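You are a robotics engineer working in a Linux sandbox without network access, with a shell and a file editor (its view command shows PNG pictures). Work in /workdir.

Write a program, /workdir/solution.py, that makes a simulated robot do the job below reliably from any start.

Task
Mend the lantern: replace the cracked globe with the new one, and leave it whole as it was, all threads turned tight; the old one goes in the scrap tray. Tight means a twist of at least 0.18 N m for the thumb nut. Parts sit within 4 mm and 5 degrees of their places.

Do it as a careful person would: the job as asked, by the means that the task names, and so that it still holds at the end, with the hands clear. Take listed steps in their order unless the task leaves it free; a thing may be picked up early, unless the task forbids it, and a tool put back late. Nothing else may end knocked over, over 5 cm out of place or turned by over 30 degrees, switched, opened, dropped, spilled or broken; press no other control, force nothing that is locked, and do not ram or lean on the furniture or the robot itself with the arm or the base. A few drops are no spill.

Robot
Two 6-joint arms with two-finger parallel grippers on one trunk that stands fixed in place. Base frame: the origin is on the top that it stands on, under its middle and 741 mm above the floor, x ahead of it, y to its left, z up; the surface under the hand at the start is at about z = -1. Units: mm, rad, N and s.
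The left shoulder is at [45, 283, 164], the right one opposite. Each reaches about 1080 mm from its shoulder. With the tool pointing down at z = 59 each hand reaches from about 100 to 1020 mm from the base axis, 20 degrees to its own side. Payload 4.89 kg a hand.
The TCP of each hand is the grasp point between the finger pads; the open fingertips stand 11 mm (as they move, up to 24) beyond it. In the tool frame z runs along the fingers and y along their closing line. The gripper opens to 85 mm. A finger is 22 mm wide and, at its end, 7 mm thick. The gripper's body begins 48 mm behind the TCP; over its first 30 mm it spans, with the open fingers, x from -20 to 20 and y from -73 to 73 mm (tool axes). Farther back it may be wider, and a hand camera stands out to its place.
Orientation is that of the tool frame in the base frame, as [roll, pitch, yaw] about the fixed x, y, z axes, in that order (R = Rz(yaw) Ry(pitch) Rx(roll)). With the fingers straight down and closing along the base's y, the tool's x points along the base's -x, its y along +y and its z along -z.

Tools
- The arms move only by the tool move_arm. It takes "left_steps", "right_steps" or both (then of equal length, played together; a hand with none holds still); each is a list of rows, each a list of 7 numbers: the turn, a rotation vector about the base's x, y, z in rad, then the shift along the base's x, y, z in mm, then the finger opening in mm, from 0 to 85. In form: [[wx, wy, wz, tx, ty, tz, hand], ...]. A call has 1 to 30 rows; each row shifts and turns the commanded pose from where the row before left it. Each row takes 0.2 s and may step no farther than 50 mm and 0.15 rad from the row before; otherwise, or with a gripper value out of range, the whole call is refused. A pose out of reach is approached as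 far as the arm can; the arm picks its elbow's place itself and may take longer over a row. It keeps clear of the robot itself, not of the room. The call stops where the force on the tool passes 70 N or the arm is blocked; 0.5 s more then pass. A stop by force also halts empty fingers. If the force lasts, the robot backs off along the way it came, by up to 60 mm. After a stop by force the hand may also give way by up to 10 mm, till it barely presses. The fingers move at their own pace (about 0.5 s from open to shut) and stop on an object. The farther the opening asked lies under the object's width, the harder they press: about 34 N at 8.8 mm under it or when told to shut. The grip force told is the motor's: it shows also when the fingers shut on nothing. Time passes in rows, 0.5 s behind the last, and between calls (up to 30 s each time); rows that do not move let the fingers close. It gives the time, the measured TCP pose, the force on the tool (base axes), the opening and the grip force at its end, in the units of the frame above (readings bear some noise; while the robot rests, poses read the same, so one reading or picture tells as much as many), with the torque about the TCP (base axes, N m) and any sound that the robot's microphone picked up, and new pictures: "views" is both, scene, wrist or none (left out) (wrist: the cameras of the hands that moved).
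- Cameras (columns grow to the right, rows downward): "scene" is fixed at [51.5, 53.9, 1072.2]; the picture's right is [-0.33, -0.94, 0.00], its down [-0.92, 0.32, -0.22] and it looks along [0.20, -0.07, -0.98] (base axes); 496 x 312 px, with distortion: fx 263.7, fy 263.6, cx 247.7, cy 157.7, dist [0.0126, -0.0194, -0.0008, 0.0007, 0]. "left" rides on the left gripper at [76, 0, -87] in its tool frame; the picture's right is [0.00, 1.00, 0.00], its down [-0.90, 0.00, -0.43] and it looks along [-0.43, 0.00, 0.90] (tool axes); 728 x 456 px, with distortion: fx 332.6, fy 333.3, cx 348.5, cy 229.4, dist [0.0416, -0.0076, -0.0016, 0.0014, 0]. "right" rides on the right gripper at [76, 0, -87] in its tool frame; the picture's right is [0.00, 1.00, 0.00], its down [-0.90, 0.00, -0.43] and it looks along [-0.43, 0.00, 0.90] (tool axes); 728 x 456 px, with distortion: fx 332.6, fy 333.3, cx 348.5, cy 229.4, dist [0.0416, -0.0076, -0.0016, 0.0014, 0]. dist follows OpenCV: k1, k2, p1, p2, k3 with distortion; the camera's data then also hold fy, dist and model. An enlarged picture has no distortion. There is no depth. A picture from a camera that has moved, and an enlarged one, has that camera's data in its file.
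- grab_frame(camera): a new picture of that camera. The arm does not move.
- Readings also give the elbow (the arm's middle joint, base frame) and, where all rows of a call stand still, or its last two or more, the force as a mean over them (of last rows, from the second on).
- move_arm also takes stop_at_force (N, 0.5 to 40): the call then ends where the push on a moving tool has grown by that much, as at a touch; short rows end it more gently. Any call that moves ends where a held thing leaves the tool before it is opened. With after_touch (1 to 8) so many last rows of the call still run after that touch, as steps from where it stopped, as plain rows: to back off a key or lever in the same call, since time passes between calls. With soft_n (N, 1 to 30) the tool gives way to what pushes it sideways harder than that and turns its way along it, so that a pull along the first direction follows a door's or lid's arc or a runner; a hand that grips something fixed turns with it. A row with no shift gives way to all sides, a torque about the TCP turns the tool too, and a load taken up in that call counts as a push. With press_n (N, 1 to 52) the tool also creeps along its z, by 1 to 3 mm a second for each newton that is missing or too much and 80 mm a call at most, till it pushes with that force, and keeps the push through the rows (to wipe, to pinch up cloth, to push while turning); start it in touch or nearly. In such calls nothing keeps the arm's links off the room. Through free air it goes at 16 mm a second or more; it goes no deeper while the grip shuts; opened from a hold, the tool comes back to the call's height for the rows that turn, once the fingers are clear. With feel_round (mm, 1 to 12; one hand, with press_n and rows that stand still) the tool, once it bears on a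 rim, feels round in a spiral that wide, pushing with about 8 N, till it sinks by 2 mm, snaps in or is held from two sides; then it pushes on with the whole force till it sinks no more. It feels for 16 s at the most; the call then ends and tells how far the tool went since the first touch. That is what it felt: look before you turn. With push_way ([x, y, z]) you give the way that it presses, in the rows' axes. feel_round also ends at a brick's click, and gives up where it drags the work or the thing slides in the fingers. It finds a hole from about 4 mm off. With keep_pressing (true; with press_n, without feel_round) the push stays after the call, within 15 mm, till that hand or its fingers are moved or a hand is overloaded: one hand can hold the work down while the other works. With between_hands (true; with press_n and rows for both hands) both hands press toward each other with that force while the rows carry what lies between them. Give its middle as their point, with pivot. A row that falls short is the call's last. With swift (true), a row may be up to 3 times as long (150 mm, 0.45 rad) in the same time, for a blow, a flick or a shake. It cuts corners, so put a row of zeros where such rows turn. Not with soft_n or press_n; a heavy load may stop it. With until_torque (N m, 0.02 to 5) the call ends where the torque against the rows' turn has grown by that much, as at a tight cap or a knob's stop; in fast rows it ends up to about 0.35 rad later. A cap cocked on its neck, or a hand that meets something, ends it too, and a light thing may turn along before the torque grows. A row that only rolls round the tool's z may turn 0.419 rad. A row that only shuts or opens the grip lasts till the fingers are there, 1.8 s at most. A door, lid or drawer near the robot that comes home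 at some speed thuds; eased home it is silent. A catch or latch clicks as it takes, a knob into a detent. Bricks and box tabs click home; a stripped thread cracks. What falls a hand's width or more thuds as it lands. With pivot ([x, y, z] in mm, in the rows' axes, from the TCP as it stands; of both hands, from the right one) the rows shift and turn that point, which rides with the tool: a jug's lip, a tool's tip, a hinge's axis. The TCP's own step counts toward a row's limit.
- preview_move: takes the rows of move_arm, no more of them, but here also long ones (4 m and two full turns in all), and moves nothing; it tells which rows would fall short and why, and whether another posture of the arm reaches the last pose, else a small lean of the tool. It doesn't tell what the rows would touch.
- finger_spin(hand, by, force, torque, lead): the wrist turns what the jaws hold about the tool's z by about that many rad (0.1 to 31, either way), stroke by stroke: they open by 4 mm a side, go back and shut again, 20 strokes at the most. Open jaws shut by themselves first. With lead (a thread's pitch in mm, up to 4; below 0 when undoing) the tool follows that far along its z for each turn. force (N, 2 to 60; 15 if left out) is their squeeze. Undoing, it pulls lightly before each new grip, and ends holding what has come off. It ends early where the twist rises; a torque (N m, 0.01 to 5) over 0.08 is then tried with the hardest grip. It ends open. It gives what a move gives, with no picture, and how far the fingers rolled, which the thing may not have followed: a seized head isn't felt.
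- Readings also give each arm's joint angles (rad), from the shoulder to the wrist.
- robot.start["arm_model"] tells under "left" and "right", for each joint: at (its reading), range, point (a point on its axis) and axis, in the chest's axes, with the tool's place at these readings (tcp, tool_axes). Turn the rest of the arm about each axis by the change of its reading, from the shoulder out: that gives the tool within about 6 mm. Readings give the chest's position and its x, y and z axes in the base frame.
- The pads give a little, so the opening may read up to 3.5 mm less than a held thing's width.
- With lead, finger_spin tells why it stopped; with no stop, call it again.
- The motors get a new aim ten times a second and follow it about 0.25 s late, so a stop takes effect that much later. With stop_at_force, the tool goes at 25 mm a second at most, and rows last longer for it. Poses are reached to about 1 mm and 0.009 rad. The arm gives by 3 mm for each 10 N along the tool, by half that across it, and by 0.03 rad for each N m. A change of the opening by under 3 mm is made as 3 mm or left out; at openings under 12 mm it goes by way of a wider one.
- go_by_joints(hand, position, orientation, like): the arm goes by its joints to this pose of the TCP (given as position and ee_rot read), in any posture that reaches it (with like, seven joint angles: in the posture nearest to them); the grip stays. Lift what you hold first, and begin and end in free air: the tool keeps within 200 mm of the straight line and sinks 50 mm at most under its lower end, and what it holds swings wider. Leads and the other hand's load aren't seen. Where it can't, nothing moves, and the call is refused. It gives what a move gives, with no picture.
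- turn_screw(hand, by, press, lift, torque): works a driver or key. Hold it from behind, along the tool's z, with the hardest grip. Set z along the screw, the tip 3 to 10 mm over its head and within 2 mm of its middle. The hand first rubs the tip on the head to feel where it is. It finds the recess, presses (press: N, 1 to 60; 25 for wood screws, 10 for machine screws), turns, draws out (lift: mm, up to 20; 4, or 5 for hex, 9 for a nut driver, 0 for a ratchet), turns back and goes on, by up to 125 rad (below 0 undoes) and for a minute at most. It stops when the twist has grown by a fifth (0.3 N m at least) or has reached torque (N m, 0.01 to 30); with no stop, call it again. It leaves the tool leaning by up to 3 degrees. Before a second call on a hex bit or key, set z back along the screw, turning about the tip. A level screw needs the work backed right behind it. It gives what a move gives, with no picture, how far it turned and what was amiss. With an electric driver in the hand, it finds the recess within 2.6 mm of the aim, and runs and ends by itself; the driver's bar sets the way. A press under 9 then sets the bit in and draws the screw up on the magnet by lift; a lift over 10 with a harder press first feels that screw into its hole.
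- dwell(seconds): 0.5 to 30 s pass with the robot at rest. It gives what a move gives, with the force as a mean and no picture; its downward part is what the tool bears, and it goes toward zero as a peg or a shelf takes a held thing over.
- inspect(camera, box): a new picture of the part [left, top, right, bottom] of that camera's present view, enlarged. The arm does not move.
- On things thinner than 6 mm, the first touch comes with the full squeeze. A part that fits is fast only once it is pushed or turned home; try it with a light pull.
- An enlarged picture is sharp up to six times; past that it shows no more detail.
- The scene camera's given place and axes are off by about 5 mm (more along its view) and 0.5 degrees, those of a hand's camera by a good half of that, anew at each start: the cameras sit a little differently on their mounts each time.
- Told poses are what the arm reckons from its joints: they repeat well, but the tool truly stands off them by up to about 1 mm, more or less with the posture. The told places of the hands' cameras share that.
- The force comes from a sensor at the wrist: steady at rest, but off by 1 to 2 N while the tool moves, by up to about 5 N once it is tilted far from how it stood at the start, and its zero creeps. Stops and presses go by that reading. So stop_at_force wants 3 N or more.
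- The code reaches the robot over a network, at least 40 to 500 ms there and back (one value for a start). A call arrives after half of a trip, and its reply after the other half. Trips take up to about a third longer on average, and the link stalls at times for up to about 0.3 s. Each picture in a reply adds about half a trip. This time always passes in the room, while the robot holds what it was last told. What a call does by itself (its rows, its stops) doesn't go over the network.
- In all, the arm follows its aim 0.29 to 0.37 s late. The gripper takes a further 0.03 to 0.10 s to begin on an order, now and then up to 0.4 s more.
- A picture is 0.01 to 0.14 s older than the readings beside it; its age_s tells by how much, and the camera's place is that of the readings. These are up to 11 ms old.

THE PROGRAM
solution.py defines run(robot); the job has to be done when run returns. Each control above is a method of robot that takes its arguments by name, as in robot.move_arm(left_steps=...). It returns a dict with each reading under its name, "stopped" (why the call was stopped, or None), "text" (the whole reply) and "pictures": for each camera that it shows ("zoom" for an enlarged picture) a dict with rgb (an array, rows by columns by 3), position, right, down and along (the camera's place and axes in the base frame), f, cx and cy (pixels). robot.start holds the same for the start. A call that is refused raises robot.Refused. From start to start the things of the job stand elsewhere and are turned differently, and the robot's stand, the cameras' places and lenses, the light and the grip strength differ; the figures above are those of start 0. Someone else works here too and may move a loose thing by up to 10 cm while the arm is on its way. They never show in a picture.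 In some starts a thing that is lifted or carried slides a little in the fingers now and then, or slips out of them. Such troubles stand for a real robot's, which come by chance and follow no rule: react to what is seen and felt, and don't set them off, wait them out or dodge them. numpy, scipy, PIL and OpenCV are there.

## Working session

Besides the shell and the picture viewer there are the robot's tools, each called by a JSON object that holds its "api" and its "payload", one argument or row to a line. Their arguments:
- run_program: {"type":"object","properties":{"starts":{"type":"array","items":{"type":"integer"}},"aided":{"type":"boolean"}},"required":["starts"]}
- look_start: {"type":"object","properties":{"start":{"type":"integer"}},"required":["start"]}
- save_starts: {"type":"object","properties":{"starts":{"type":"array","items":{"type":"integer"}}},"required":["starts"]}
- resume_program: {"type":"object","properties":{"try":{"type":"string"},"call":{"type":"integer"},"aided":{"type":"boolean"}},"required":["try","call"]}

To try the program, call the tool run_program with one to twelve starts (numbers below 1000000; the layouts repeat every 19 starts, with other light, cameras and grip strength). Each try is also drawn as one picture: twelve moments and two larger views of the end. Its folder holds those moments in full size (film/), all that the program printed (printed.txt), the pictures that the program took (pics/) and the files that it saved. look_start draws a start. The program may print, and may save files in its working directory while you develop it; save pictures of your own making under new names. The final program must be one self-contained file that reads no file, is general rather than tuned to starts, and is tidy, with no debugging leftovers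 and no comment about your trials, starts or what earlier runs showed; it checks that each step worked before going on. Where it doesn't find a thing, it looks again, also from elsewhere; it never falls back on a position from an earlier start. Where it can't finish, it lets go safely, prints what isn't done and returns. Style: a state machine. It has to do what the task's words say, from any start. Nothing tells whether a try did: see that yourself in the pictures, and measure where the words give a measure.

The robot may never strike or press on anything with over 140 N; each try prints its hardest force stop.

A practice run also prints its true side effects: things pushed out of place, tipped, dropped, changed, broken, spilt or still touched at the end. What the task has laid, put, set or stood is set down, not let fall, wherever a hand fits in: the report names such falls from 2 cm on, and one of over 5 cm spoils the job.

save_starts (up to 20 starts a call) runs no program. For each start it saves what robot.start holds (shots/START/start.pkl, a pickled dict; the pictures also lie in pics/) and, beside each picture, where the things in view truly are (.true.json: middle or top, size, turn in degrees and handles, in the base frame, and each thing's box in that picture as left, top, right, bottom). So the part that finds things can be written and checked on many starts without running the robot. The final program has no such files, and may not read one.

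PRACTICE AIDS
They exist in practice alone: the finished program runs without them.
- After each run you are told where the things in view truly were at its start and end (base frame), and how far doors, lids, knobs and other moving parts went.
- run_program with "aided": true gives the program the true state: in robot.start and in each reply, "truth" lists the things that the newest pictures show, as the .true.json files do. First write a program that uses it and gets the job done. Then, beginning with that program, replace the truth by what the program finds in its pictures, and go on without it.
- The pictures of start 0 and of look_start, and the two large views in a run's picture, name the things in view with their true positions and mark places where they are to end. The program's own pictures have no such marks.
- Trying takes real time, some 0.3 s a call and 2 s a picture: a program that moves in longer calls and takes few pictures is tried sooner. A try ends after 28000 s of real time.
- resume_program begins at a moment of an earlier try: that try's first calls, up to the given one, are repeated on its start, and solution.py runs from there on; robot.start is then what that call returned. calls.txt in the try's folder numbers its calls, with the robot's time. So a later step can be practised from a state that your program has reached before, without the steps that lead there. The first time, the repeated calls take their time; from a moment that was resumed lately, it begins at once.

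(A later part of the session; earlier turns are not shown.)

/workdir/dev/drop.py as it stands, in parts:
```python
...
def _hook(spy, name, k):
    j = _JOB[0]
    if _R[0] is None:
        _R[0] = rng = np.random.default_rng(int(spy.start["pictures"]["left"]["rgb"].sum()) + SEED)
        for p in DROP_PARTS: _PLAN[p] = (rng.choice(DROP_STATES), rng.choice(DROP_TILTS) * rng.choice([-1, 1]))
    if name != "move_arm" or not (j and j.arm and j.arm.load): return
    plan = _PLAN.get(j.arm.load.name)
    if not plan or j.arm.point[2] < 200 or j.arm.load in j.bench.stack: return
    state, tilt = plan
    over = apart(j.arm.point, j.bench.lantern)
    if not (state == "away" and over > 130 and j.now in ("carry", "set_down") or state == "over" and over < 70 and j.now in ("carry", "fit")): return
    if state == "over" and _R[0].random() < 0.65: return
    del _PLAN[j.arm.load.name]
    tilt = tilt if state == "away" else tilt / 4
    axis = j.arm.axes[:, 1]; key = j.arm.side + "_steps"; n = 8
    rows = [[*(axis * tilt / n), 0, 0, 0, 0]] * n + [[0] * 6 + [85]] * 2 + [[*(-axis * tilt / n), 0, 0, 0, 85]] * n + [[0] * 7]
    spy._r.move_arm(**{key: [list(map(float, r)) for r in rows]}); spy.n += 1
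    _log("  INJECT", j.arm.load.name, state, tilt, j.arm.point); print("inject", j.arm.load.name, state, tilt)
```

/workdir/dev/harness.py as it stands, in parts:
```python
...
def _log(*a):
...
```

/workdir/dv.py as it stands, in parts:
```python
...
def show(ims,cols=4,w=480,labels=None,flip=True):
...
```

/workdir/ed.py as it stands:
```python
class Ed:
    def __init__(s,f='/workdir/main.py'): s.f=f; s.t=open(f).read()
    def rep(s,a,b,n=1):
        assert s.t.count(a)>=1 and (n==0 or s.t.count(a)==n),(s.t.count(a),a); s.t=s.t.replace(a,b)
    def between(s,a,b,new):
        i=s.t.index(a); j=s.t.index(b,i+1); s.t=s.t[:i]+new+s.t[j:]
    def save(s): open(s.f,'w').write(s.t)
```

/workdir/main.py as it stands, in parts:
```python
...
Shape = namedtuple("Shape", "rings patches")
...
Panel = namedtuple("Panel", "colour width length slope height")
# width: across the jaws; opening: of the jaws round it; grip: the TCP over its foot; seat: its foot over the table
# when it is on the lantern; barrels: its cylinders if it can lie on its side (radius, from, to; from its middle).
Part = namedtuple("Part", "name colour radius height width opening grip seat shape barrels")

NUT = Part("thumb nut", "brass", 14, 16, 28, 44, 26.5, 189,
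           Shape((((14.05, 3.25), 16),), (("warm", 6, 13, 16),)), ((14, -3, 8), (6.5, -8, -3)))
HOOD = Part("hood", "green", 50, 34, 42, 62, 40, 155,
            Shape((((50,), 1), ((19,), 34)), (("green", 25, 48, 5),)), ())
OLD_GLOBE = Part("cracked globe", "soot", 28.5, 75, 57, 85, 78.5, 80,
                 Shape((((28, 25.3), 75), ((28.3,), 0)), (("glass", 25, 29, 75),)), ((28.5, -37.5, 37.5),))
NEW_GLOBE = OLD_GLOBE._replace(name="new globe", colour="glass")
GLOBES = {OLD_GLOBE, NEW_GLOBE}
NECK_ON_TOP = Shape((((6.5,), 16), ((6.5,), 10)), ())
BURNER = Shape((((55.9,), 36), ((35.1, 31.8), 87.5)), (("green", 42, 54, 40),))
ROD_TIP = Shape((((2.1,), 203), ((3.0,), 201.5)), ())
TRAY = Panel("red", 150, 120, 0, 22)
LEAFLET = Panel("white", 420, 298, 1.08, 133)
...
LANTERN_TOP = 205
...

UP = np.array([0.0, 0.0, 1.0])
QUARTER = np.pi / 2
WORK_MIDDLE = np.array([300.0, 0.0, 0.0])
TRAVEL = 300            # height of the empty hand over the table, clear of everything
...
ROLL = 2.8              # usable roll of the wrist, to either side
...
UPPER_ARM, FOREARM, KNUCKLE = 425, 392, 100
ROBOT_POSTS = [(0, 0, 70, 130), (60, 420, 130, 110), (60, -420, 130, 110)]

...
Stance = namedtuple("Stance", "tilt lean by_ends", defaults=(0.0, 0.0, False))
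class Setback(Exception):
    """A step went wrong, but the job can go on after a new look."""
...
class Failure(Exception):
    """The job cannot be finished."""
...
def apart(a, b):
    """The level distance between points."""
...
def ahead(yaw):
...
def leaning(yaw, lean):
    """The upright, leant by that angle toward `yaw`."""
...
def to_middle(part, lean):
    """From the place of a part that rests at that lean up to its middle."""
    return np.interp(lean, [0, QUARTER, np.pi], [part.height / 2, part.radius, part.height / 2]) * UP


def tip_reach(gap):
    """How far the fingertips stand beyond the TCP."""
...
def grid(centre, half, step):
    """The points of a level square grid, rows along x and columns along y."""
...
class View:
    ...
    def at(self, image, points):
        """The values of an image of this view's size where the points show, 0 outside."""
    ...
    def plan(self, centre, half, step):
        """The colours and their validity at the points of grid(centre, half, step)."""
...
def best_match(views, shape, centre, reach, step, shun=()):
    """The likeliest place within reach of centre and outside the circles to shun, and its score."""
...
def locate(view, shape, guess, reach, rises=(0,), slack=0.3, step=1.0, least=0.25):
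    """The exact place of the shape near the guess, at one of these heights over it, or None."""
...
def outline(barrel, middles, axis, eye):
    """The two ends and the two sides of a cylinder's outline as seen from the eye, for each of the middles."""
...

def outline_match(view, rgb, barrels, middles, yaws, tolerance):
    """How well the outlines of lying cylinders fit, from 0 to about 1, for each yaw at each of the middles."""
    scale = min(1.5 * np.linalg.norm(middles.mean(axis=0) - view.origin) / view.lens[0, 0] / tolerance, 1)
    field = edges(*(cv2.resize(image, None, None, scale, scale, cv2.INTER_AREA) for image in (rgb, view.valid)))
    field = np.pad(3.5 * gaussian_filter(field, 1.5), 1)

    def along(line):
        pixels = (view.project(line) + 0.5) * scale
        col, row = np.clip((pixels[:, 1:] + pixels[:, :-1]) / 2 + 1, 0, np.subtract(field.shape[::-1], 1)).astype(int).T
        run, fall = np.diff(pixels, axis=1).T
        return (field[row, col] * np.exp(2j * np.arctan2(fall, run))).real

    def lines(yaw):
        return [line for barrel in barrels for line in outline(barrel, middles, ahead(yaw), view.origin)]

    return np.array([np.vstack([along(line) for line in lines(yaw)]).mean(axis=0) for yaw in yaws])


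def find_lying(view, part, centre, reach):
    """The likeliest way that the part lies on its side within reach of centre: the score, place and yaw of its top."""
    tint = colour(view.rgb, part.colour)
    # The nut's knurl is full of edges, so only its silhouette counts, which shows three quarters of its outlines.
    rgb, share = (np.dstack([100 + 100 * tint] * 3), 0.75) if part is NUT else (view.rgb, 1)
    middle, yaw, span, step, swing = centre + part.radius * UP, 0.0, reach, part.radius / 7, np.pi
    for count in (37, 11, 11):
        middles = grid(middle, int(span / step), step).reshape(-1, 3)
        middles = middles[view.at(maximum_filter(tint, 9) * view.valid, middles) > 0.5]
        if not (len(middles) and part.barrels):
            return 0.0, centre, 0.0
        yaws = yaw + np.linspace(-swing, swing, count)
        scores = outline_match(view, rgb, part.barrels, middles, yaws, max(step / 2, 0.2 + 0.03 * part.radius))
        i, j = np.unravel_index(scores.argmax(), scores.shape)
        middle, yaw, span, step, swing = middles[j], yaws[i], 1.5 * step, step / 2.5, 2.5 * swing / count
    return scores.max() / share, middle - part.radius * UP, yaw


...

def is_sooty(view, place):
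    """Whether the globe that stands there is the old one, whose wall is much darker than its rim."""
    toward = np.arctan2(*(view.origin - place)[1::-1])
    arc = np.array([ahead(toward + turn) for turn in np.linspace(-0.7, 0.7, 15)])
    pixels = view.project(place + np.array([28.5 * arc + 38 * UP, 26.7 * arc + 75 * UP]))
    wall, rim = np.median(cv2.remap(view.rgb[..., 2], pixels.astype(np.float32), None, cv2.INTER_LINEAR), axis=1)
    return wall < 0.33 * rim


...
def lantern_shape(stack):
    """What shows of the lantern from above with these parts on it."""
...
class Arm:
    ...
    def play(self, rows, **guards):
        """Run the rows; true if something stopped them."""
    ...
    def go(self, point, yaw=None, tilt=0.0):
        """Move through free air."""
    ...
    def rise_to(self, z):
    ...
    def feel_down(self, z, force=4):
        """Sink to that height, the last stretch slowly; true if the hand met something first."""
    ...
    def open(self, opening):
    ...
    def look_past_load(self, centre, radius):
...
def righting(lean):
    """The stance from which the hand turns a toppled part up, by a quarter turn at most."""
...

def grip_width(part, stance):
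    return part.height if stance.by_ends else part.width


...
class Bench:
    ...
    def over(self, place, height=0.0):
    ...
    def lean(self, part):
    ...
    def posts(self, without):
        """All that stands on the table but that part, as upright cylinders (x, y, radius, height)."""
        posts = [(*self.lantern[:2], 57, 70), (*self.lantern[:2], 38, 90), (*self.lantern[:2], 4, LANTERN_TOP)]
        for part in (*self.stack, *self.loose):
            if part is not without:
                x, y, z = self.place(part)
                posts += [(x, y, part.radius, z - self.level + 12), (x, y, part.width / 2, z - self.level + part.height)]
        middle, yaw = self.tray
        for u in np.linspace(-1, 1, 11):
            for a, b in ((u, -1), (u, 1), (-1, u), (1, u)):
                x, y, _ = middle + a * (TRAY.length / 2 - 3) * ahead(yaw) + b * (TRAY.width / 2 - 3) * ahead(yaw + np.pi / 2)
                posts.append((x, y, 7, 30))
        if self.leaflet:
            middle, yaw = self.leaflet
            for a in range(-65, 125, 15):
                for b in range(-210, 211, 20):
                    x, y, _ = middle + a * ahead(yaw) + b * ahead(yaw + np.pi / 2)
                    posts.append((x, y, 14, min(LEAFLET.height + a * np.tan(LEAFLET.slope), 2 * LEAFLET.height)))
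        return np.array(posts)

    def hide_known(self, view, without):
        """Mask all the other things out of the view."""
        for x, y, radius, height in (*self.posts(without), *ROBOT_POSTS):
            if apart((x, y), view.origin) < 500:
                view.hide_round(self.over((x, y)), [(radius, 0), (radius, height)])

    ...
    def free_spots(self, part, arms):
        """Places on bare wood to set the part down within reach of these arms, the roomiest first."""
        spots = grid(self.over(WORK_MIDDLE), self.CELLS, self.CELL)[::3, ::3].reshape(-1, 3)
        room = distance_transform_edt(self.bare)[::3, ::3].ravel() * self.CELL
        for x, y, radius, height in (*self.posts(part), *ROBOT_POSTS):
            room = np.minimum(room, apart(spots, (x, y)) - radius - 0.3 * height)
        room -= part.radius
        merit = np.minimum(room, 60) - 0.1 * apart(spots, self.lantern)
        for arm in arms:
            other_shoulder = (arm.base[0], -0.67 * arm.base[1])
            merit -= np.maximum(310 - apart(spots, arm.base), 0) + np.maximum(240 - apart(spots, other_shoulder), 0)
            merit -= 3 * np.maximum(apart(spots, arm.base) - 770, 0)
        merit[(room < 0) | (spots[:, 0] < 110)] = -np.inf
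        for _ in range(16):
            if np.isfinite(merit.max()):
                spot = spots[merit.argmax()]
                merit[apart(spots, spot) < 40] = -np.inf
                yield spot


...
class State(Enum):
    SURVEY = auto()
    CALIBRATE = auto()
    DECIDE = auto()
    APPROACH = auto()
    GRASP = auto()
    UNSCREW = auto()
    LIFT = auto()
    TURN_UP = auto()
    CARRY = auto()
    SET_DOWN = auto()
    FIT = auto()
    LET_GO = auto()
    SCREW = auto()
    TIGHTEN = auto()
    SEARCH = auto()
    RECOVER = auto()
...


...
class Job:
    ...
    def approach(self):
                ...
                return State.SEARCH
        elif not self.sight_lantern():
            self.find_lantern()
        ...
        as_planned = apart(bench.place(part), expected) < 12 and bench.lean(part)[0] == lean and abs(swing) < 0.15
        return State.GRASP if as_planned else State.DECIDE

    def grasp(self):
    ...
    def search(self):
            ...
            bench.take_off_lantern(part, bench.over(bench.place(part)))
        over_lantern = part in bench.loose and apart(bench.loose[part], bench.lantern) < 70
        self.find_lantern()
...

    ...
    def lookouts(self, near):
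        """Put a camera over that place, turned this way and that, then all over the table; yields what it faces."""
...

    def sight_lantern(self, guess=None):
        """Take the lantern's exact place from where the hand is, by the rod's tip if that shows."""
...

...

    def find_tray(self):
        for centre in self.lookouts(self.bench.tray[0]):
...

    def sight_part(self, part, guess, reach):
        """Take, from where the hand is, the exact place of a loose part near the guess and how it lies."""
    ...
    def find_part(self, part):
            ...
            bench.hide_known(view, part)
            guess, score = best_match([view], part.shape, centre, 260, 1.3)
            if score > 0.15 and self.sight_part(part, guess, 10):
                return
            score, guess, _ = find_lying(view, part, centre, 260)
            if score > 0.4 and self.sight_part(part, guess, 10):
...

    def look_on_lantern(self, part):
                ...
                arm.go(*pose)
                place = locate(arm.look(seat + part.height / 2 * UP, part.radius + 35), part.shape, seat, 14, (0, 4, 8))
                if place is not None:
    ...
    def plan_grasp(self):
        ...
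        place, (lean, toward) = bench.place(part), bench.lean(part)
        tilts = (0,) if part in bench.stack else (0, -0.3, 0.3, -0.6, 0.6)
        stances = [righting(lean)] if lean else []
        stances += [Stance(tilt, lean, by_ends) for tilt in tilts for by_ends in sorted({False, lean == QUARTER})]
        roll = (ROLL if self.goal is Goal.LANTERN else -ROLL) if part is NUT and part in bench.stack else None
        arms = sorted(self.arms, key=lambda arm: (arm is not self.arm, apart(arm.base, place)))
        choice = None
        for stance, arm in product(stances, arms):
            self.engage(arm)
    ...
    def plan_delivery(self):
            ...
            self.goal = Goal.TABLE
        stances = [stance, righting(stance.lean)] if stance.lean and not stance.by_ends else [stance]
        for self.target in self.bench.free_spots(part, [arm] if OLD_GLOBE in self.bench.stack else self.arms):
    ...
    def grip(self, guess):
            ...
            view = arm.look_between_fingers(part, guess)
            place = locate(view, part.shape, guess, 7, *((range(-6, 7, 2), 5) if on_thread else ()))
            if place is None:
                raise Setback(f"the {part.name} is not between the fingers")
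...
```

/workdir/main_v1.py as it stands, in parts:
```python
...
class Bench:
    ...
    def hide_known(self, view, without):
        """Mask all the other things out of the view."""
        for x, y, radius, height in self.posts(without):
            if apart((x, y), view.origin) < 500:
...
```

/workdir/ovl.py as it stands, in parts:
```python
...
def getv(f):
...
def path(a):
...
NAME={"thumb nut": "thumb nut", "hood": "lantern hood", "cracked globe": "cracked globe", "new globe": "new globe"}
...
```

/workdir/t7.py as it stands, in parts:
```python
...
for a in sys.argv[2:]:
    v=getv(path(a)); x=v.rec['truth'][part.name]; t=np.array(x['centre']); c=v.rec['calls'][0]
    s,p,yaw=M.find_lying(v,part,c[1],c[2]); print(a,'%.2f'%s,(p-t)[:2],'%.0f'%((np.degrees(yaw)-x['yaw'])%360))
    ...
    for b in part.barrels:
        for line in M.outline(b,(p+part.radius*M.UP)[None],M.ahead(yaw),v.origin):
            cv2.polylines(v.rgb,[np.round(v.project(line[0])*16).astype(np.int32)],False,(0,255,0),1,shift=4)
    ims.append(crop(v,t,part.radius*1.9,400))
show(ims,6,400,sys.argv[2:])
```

View /workdir/view/a.png

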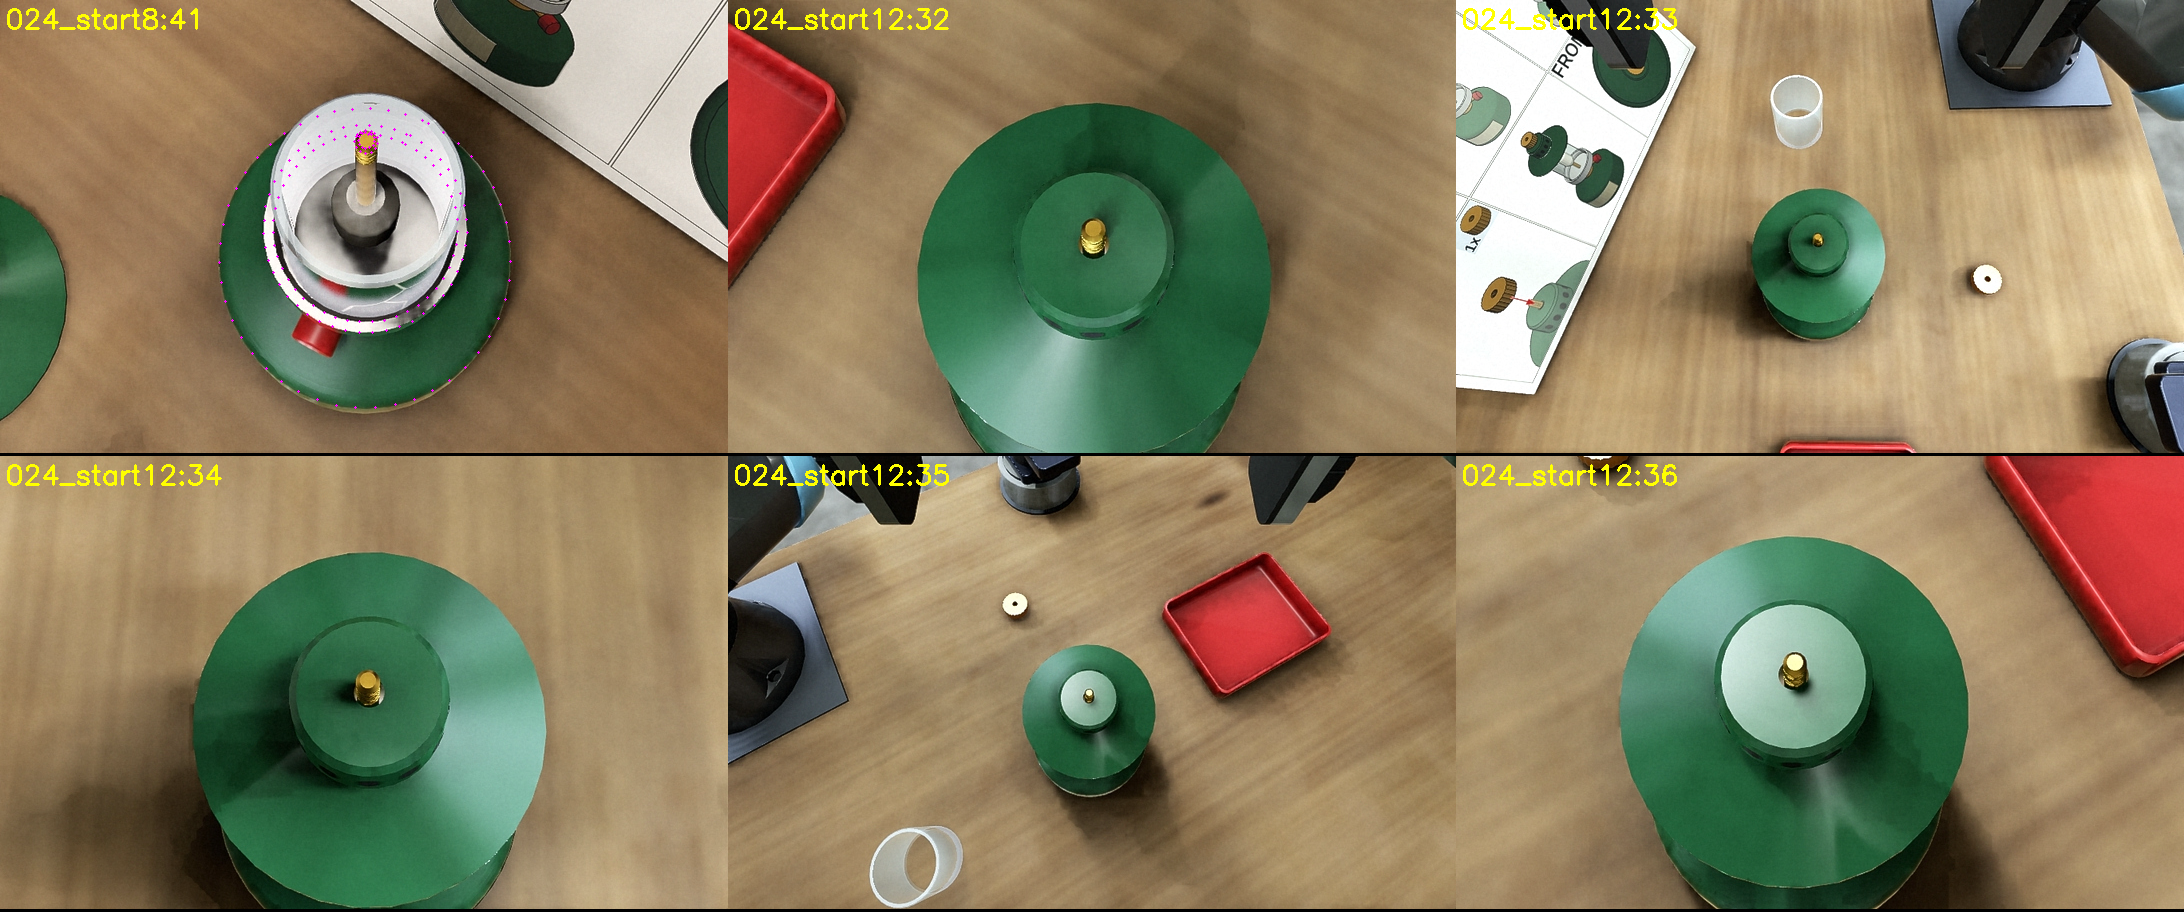

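```bash
cd /workdir && python3 st1.py "023" 2>&1 | head -40; python3 - <<'EOF'
from ovl import *
ims=[];lab=[]
for a in ('024_start9:76','024_start9:72','018_start44:39'):
    v=getv(path(a))
    for z in (0,60,100,140):
        rgb,_=v.plan(np.array([0,0,z*1.]),114,1.5); im=np.zeros((229,366,3),np.float32); im[:,68:297]=rgb
        for r in (45,70): cv2.circle(im,(182,114),int(r/1.5),(255,0,255),1)
        ims.append(cv2.resize(im,(728,456))); lab.append('%s z%d'%(a,z))
show(ims,4,560,lab)
EOF
```

```text
('approach', 'cracked globe') 5 score min 0.63 med 0.67 sup min 0.94 err max 1.6 023_start3:059 023_start3:050
('approach', 'hood') 5 score min 0.79 med 0.82 sup min 1.00 err max 1.1 023_start4:079 023_start5:077
('approach', 'lantern') 18 score min 0.46 med 0.71 sup min 0.69 err max 1.3 023_start2:040 023_start5:035
('approach', 'new globe') 11 score min 0.74 med 0.79 sup min 0.94 err max 1.3 023_start1:064 023_start5:072
('approach', 'rod') 12 score min 0.41 med 0.54 sup min 0.71 err max 0.9 023_start5:038 023_start4:037
('approach', 'thumb nut') 12 score min 0.36 med 0.85 sup min 0.57 err max 5.0 023_start4:086 023_start0:075
('carry', 'lantern') 18 score min 0.58 med 0.86 sup min 0.81 err max 1.2 023_start3:102 023_start5:079
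('carry', 'rod') 18 score min 0.64 med 0.82 sup min 0.85 err max 1.4 023_start0:088 023_start5:079
('fit', 'hood') 5 score min 0.53 med 0.56 sup min 0.81 err max 0.9 023_start3:103 023_start3:103
('fit', 'new globe') 5 score min 0.51 med 0.54 sup min 0.84 err max 0.9 023_start3:098 023_start5:075
('fit', 'thumb nut') 12 score min 0.66 med 0.70 sup min 0.82 err max 0.9 023_start3:108 023_start0:090
('grasp', 'cracked globe') 11 score min 0.56 med 0.60 sup min 0.93 err max 1.3 023_start4:041 023_start5:055
('grasp', 'hood') 11 score min 0.56 med 0.66 sup min 0.92 err max 0.9 023_start4:038 023_start3:036
('grasp', 'new globe') 11 score min 0.68 med 0.72 sup min 0.96 err max 0.9 023_start4:061 023_start5:059
('grasp', 'thumb nut') 12 score min 0.50 med 0.72 sup min 0.93 err max 1.2 023_start0:087 023_start5:083
('inspect', 'cracked globe') 6 score min 0.67 med 0.73 sup min 0.99 err max 1.1 023_start1:109 023_start3:121
('inspect', 'lantern') 12 score min 0.63 med 0.81 sup min 0.98 err max 1.6 023_start0:100 023_start3:118
('let_go', 'cracked globe') 8 score min 0.47 med 0.69 sup min 0.94 err max 1.1 023_start1:083 023_start1:083
('let_go', 'hood') 11 score min 0.63 med 0.80 sup min 1.00 err max 1.3 023_start2:083 023_start5:037
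('let_go', 'new globe') 10 score min 0.46 med 0.65 sup min 0.71 err max 1.2 023_start3:099 023_start5:076
('let_go', 'thumb nut') 6 score min 0.34 med 0.82 sup min 0.62 err max 4.7 023_start4:085 023_start1:090
('screw', 'thumb nut') 42 score min 0.64 med 0.81 sup min 0.88 err max 1.5 023_start4:097 023_start5:093
('search', 'cracked globe') 11 score min 0.47 med 0.70 sup min 0.95 err max 4.0 023_start0:047 023_start0:047
('search', 'hood') 12 score min 0.85 med 0.92 sup min 1.00 err max 1.4 023_start3:066 023_start5:046
('search', 'lantern') 21 score min 0.72 med 0.90 sup min 0.97 err max 1.8 023_start1:029 023_start5:061
('search', 'new globe') 13 score min 0.75 med 0.81 sup min 0.96 err max 1.6 023_start1:031 023_start5:044
('search', 'rod') 21 score min 0.48 med 0.74 sup min 0.76 err max 1.6 023_start4:044 023_start5:061
('search', 'thumb nut') 18 score min 0.30 med 0.87 sup min 0.62 err max 7.5 023_start0:056 023_start0:032
('set_down', 'hood') 1 score min 0.58 med 0.58 sup min 0.89 err max 0.6 023_start0:035 023_start0:035
('unscrew', 'thumb nut') 36 score min 0.72 med 0.87 sup min 0.99 err max 1.1 023_start5:022 023_start3:027
```

View /workdir/view/a.png

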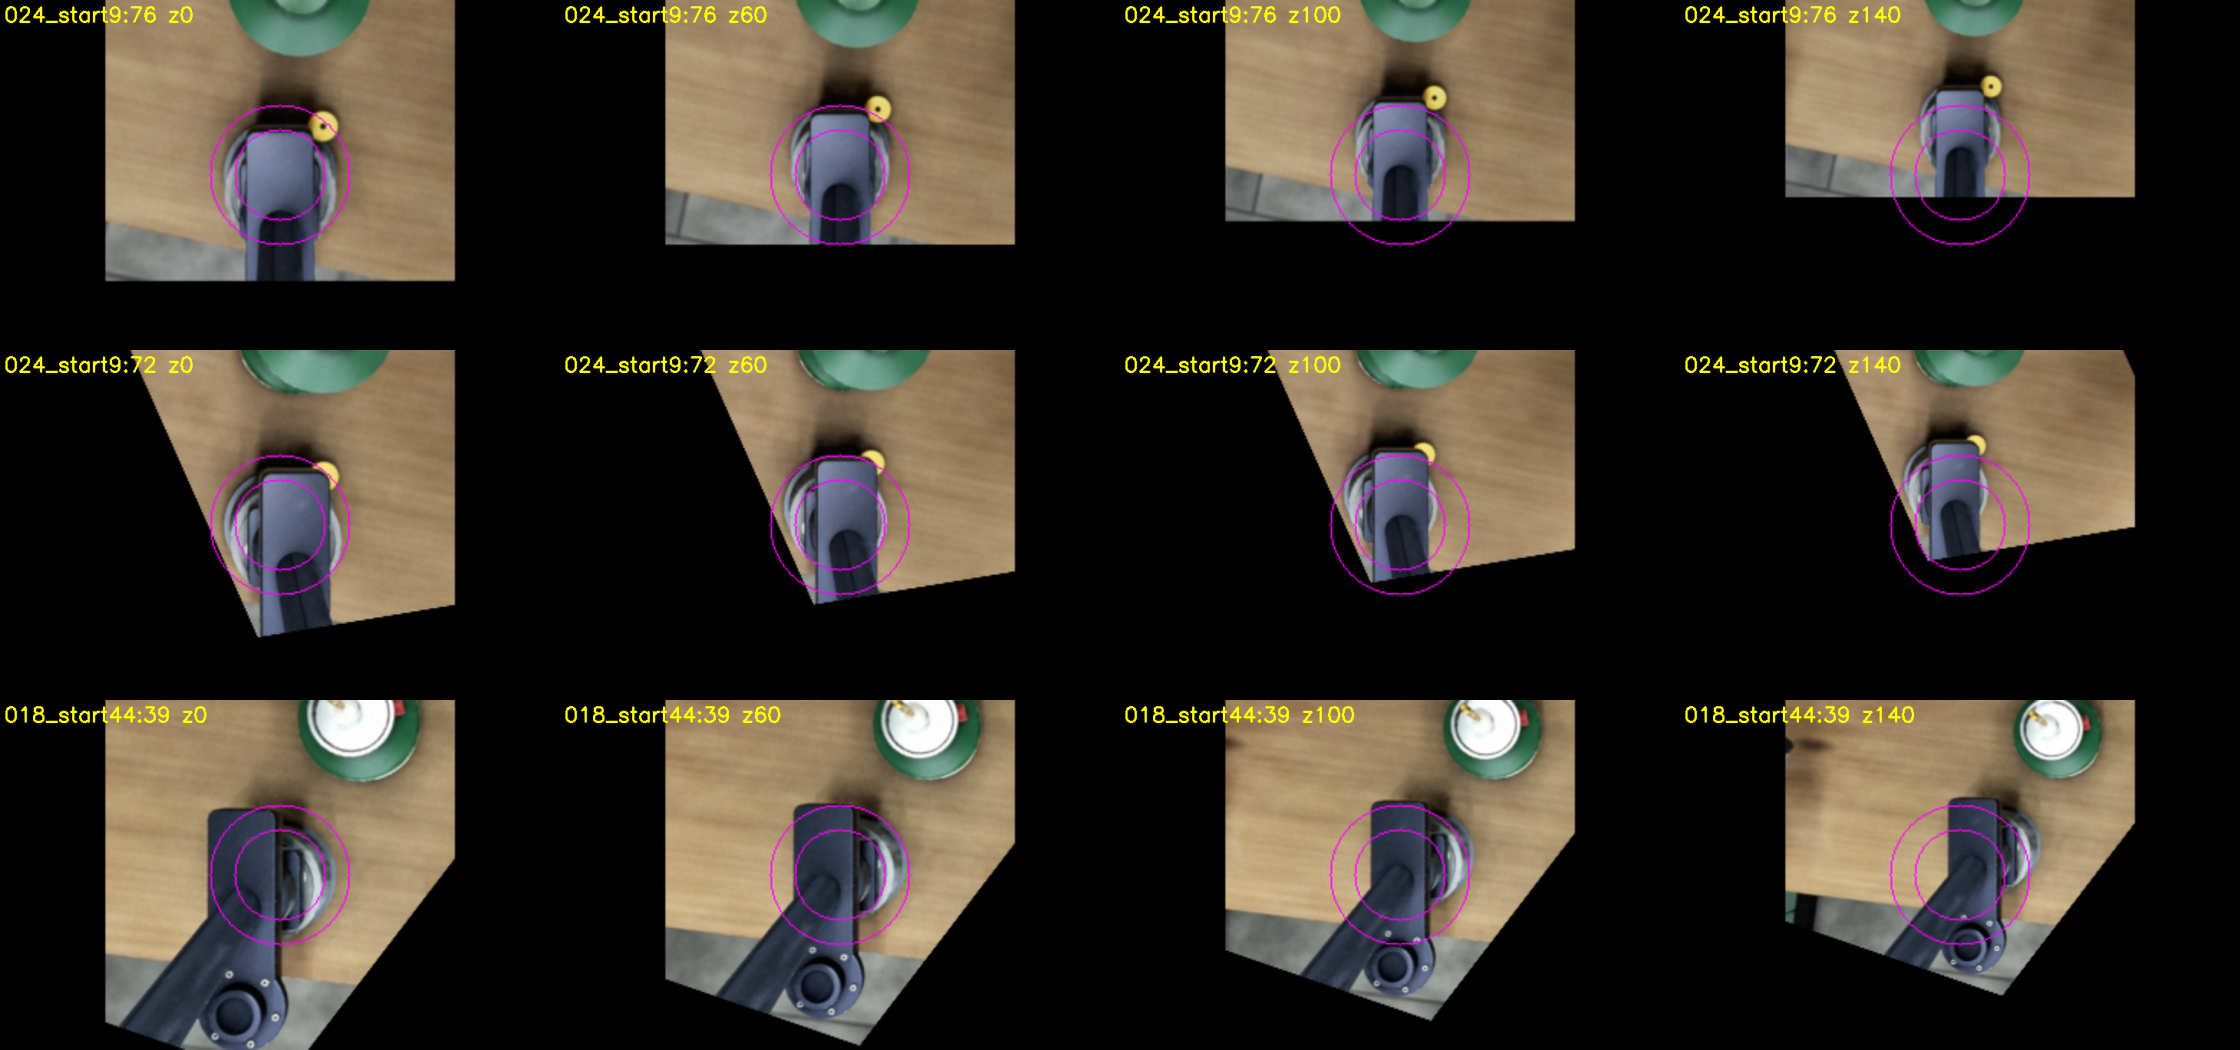

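```bash
cd /workdir && cat > e9.py <<'EOF'
from ed import Ed
e=Ed()
e.between("# width: across the jaws;", "BURNER = ", '''# width: across the jaws; opening: of the jaws round it; grip: the TCP over its foot; seat: its foot over the table
# when it is on the lantern; lying: its lean when it lies on its side; barrels: its cylinders (radius, from, to).
Part = namedtuple("Part", "name colour radius height width opening grip seat lying barrels shape")

QUARTER = np.pi / 2
NUT = Part("thumb nut", "brass", 14, 16, 28, 44, 26.5, 189, QUARTER, ((14, -3, 8), (6.5, -8, -3)),
           Shape((((14.05, 3.25), 16),), (("warm", 6, 13, 16),)))
HOOD = Part("hood", "green", 50, 34, 42, 62, 40, 155, 2.31, ((50, -17, -16), (21, -3, 16)),
            Shape((((50,), 1), ((19,), 34)), (("green", 25, 48, 5),)))
OLD_GLOBE = Part("cracked globe", "soot", 28.5, 75, 57, 85, 78.5, 80, QUARTER, ((28.5, -37.5, 37.5),),
                 Shape((((28, 25.3), 75), ((28.3,), 0)), (("glass", 25, 29, 75),)))
NEW_GLOBE = OLD_GLOBE._replace(name="new globe", colour="glass")
GLOBES = {OLD_GLOBE, NEW_GLOBE}
NECK_ON_TOP = Shape((((6.5,), 16), ((6.5,), 11)), ())
BRIM_ON_TOP = Shape((((50, 5.5), 34),), (("green", 10, 48, 34),))
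''')
e.rep("UP = np.array([0.0, 0.0, 1.0])\nQUARTER = np.pi / 2\n","UP = np.array([0.0, 0.0, 1.0])\n")
e.rep("ROBOT_POSTS = [(0, 0, 70, 130), (60, 420, 130, 110), (60, -420, 130, 110)]",
      "ROBOT_POSTS = [(0, 0, 18, 300), (0, 0, 50, 100), (50, 0, 30, 100), (60, 420, 78, 100), (60, -420, 78, 100)]")
e.rep("    return np.interp(lean, [0, QUARTER, np.pi], [part.height / 2, part.radius, part.height / 2]) * UP",
      "    return max(radius * np.sin(lean) - end * np.cos(lean) for radius, *ends in part.barrels for end in ends) * UP")
e.rep('''def outline_match(view, rgb, barrels, middles, yaws, tolerance):
    """How well the outlines of lying cylinders fit,''','''def outline_match(view, rgb, part, middles, yaws, tolerance):
    """How well the outlines of the lying part fit,''')
e.rep("return [line for barrel in barrels for line in outline(barrel, middles, ahead(yaw), view.origin)]",
      "axis = leaning(yaw, part.lying)\n        return [line for barrel in part.barrels for line in outline(barrel, middles, axis, view.origin)]")
e.between("    # The nut's knurl is full","def is_sooty",'''    rgb = np.dstack([100 + 100 * tint] * 3) if part is NUT else view.rgb        # the knurl is full of edges
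    showing = 0.75 if len(part.barrels) > 1 else 1                              # one barrel hides some of the other
    middle, yaw, span, step, swing = centre + to_middle(part, part.lying), 0.0, reach, min(part.radius / 7, 4), np.pi
    for count in (37, 11, 11):
        middles = grid(middle, int(span / step), step).reshape(-1, 3)
        middles = middles[view.at(maximum_filter(tint, 9) * view.valid, middles) > 0.5]
        if not len(middles):
            return 0.0, centre, 0.0
        yaws = yaw + np.linspace(-swing, swing, count)
        scores = outline_match(view, rgb, part, middles, yaws, max(step / 2, 0.2 + 0.015 * part.width))
        i, j = np.unravel_index(scores.argmax(), scores.shape)
        middle, yaw, span, step, swing = middles[j], yaws[i], 1.5 * step, step / 2.5, 2.5 * swing / count
    return scores.max() / showing, middle - to_middle(part, part.lying), yaw


def find_loose(view, part, guess, reach):
    """The place, lean and yaw of a loose part near the guess, or None."""
    place = locate(view, part.shape, guess, reach, least=0.5 if part is NUT else 0.44)
    if part is NUT and place is not None:
        flipped, score = best_match([view], NECK_ON_TOP, place, 2, 0.5)
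        return (flipped, np.pi, 0.0) if score > 0.22 else (place, 0.0, 0.0)
    if place is not None:
        return place, 0.0, 0.0
    flipped = locate(view, BRIM_ON_TOP, guess, reach, least=0.5) if part is HOOD else None
    if flipped is not None:
        return flipped, np.pi, 0.0
    score, place, yaw = find_lying(view, part, guess, reach)
    return (place, part.lying, yaw) if score > 0.52 else None


''')
e.rep('''        posts = [(*self.lantern[:2], 57, 70), (*self.lantern[:2], 38, 90), (*self.lantern[:2], 4, LANTERN_TOP)]
        for part in (*self.stack, *self.loose):
            if part is not without:
                x, y, z = self.place(part)
                posts += [(x, y, part.radius, z - self.level + 12), (x, y, part.width / 2, z - self.level + part.height)]
''','''        posts = ROBOT_POSTS + [(*self.lantern[:2], *size) for size in ((57, 70), (38, 90), (4, LANTERN_TOP))]
        for part in {*self.stack, *self.loose} - {without}:
            x, y, z = self.place(part) - self.level * UP
            if self.lean(part)[0]:
                posts.append((x, y, np.hypot(part.radius, part.height / 2), 2 * part.radius))
            else:
                posts += [(x, y, part.radius, z + 12), (x, y, part.width / 2, z + part.height)]
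''')
e.rep("in (*self.posts(without), *ROBOT_POSTS):","in self.posts(without):")
e.rep("in (*self.posts(part), *ROBOT_POSTS):","in self.posts(part):")
e.rep("    GRASP = auto()\n","    TIP = auto()\n    GRASP = auto()\n")
e.rep('''        return State.GRASP if as_planned else State.DECIDE
''','''        if not as_planned:
            return State.DECIDE
        return State.TIP if part is HOOD and lean == np.pi else State.GRASP

    def tip(self):
        """The hood stands on its cap, where no finger gets at it: push its brim down so that it lies on its side."""
        arm, place, outward = self.arm, self.bench.loose[HOOD], -ahead(self.yaw)
        arm.opening = 0
        arm.go(place + 48 * outward + 115 * UP, self.yaw)
        if arm.feel_down(place[2] + HOOD.height + tip_reach(0) + 2):
            raise Setback("the hand met something on the way down to the hood")
        arm.play([np.r_[0, 0, 0, 1.3 * outward - 2 * UP]] * 15, stop_at_force=3)
        arm.rise_to(self.bench.level + TRAVEL)
        arm.open(85)
        return State.DECIDE if self.sight_part(HOOD, place + 20 * outward, 40) else State.SEARCH
''')
e.rep("apart(bench.loose[part], bench.lantern) < 70","apart(bench.loose[part], bench.lantern) < 120")
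e.between("    def sight_lantern(self","    def find_tray",'''    def sight_lantern(self, guess, shape):
        """Take the lantern's exact place from where the hand is, by the rod's tip if that shows."""
        bench = self.bench
        view = self.arm.look_past_load(bench.over(guess, 110 if shape == BURNER else 170), 75)
        place = locate(view, shape, bench.over(guess), 25, least=0.3)
        if place is None:
            return False
        tip = None if NUT in bench.stack else locate(view, ROD_TIP, bench.over(place), 3.5, step=0.3, least=0.3)
        bench.lantern = place if tip is None else tip
        return True

    def lantern_in_place(self):
        return self.sight_lantern(self.bench.lantern, lantern_shape(self.bench.stack[:2]))

    def find_lantern(self):
        """Find the lantern, whether the hood is on it or not."""
        for centre in self.lookouts(self.bench.lantern):
            view = self.arm.look_past_load(centre + 100 * UP, 200)
            tries = [(*best_match([view], shape, centre, 240, 2.0), shape) for shape in (BURNER, lantern_shape([HOOD]))]
            guess, score, shape = max(tries, key=lambda found: found[1])
            if score > 0.25 and self.sight_lantern(guess, shape):
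                return
        raise Failure("the lantern was not found")

''')
e.rep("not self.sight_lantern():","not self.lantern_in_place():",2)
e.rep('''            guess, score = best_match([view], part.shape, centre, 260, 1.3)
            if score > 0.15 and self.sight_part(part, guess, 10):
                return
''','''            for shape in (part.shape, BRIM_ON_TOP) if part is HOOD else (part.shape,):
                guess, score = best_match([view], shape, centre, 260, 1.3)
                if score > 0.15 and self.sight_part(part, guess, 10):
                    return
''')
e.rep("part.shape, seat, 14, (0, 4, 8))","part.shape, seat, 14, (0, 4, 8), 3)")
e.between("        tilts = (0,) if part in bench.stack","        roll = (ROLL if","")
e.rep("for stance, arm in product(stances, arms):","for stance, arm in product([Stance()] if part in bench.stack else stances_for(part, lean), arms):")
e.rep('''def grip_width(''','''def stances_for(part, lean):
    """The ways to grip a loose part that rests at that lean, the best first."""
    if part is HOOD and lean:
        return [righting(HOOD.lying), Stance(-0.6, HOOD.lying)]
    grips = (False, True) if lean == QUARTER else (False,)
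    stances = [Stance(tilt, lean, by_ends) for tilt in (0, -0.3, 0.3, -0.6, 0.6) for by_ends in grips]
    return [righting(lean)] + stances if lean else stances


def grip_width(''')
e.rep("if stance.lean and not stance.by_ends else [stance]","if stance.lean > 1 and not stance.by_ends else [stance]")
e.rep('''            place = locate(view, part.shape, guess, 7, *((range(-6, 7, 2), 5) if on_thread else ()))
''','''            rises, slack = (range(-8, 9, 2), 5) if on_thread or part in self.bench.fallen else ((0,), 0.3)
            place = locate(view, part.shape, guess, 9, rises, slack)
''')
e.save()
d=Ed('dev/drop.py')
d.rep('''    _log("  INJECT"''','''    k[key] = [[0.0] * 7]
    _log("  INJECT"''')
d.save()
t=Ed('t7.py')
t.rep("x=v.rec['truth'][part.name]","x=v.rec['truth'][NAME[part.name]]"); t.rep("c=v.rec['calls'][0]","c=(0,np.r_[t[:2]+5,v.rec['level']],25)")
t.rep("(p+part.radius*M.UP)[None],M.ahead(yaw)","(p+M.to_middle(part,part.lying))[None],M.leaning(yaw,part.lying)"); t.rep("show(ims,6,400","show(ims,4,600"); t.rep("1.9,400","1.3,600")
t.save()
EOF
python3 e9.py && python3 t7.py hood 024_start6:{85,86,76} && python3 - <<'EOF'
from ovl import *
for n in (71,82,85):
    v=getv(path('024_start11:%d'%n)); t=np.r_[v.rec['truth']['lantern hood']['centre'][:2],v.rec['level']]
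    print([ (r,round(M.best_match([v],M.Shape((((r,),34),),()),t,3,0.5)[1],2)) for r in (4,4.5,5,5.5,6,6.5,49,49.5,50,50.5)], M.best_match([v],M.BRIM_ON_TOP,t,10,1), M.find_loose(v,M.HOOD,t,20),t)
EOF
```

```text
024_start6:85 0.52 [21.3 -9.7] 188
024_start6:86 0.62 [0.  0.7] 78
024_start6:76 0.57 [ 25.6 -17.4] 125
[(4, 0.59), (4.5, 0.68), (5, 0.69), (5.5, 0.82), (6, 0.85), (6.5, 0.49), (49, 0.5), (49.5, 0.9), (50, 0.76), (50.5, 0.45)] (array([305. , 448. ,  -8.3]), 0.863294243812561) (array([305.01857584, 448.3640314 ,  -8.44835486]), 3.141592653589793, 0.0) [305.  450.   -8.3]
[(4, 0.51), (4.5, 0.49), (5, 0.62), (5.5, 0.64), (6, 0.7), (6.5, 0.44), (49, 0.45), (49.5, 0.79), (50, 0.84), (50.5, 0.5)] (array([304. , 448. ,  -8.3]), 0.8277798891067505) (array([304.03752866, 448.13646912,  -8.37136498]), 3.141592653589793, 0.0) [305.  450.   -8.3]
[(4, 0.64), (4.5, 0.61), (5, 0.63), (5.5, 0.72), (6, 0.82), (6.5, 0.47), (49, 0.46), (49.5, 0.7), (50, 0.9), (50.5, 0.55)] (array([304. , 450. ,  -8.3]), 0.85003662109375) (array([304.14880798, 449.6828905 ,  -8.35621962]), 3.141592653589793, 0.0) [305.  450.   -8.3]
```

View /workdir/view/a.png

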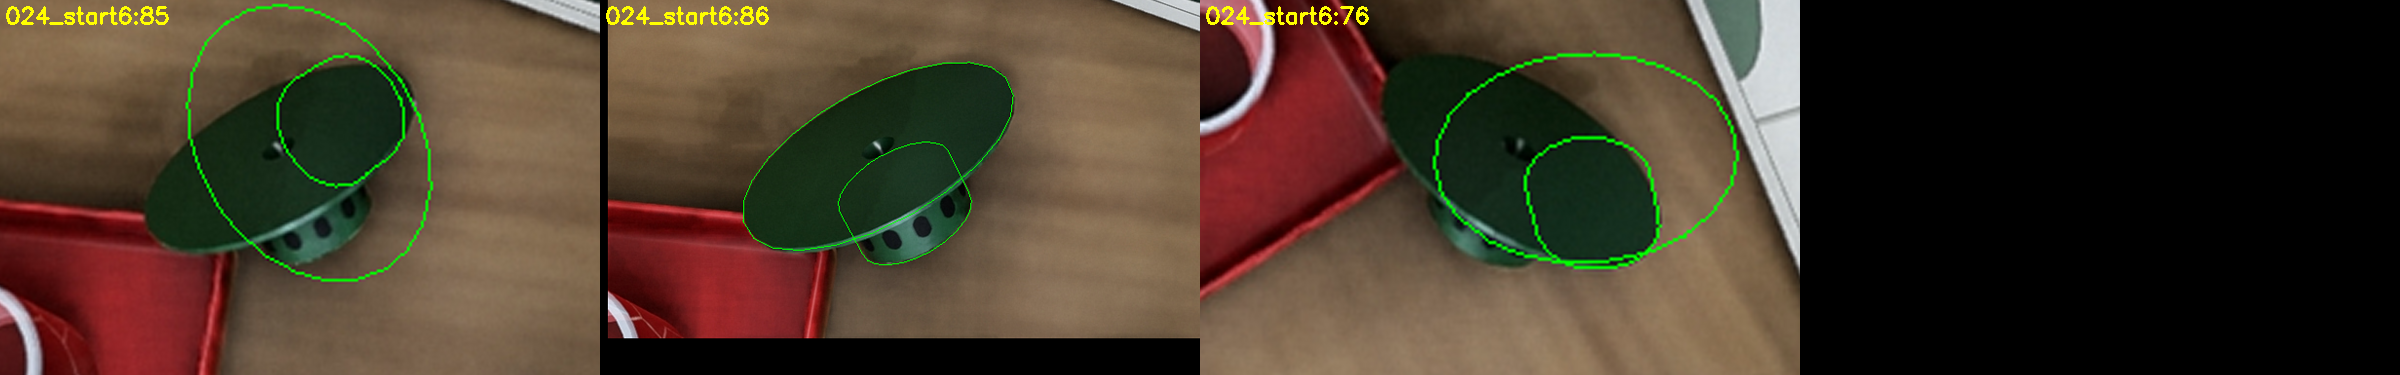

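```bash
cd /workdir && python3 - <<'EOF'
from ed import Ed
e=Ed()
e.between("    rgb = np.dstack([100 + 100 * tint] * 3) if","    middle, yaw, span, step, swing = centre + to_middle",'''    # Of nut and hood only the silhouette counts, which shows about three quarters of their barrels' outlines.
    rgb, showing = (view.rgb, 1) if part in GLOBES else (np.dstack([100 + 100 * tint] * 3), 0.75)
''')
e.rep("5 + int(min(radius, 16) / 2)","5 + int(radius / 2)")
e.rep("(50, 5.5), 34","(49.8, 5.8), 34")
e.save()
EOF
python3 - <<'EOF' > /tmp/l.txt
from ovl import *
for f in sorted(glob.glob('/workdir/runs/024_start6/v*.pkl'))[70:]:
    v=getv(f); x=v.rec['truth']['lantern hood']; c=np.array(x['centre'])
    if x['tilt']==132 and v.at(v.valid,c+np.array([[0,0,0],[30,30,0],[-30,30,0],[30,-30,0],[-30,-30,0]])).all(): print('024_start6:'+f[-7:-4])
EOF
python3 t7.py hood $(head -16 /tmp/l.txt)
```

```text
024_start6:073 0.49 [-1.4 -1.6] 77
024_start6:075 0.49 [-0.6  1.6] 79
024_start6:076 0.65 [0.  0.4] 77
024_start6:085 0.65 [-0.8 -0.3] 79
024_start6:086 0.66 [ 0.  -0.3] 79
```

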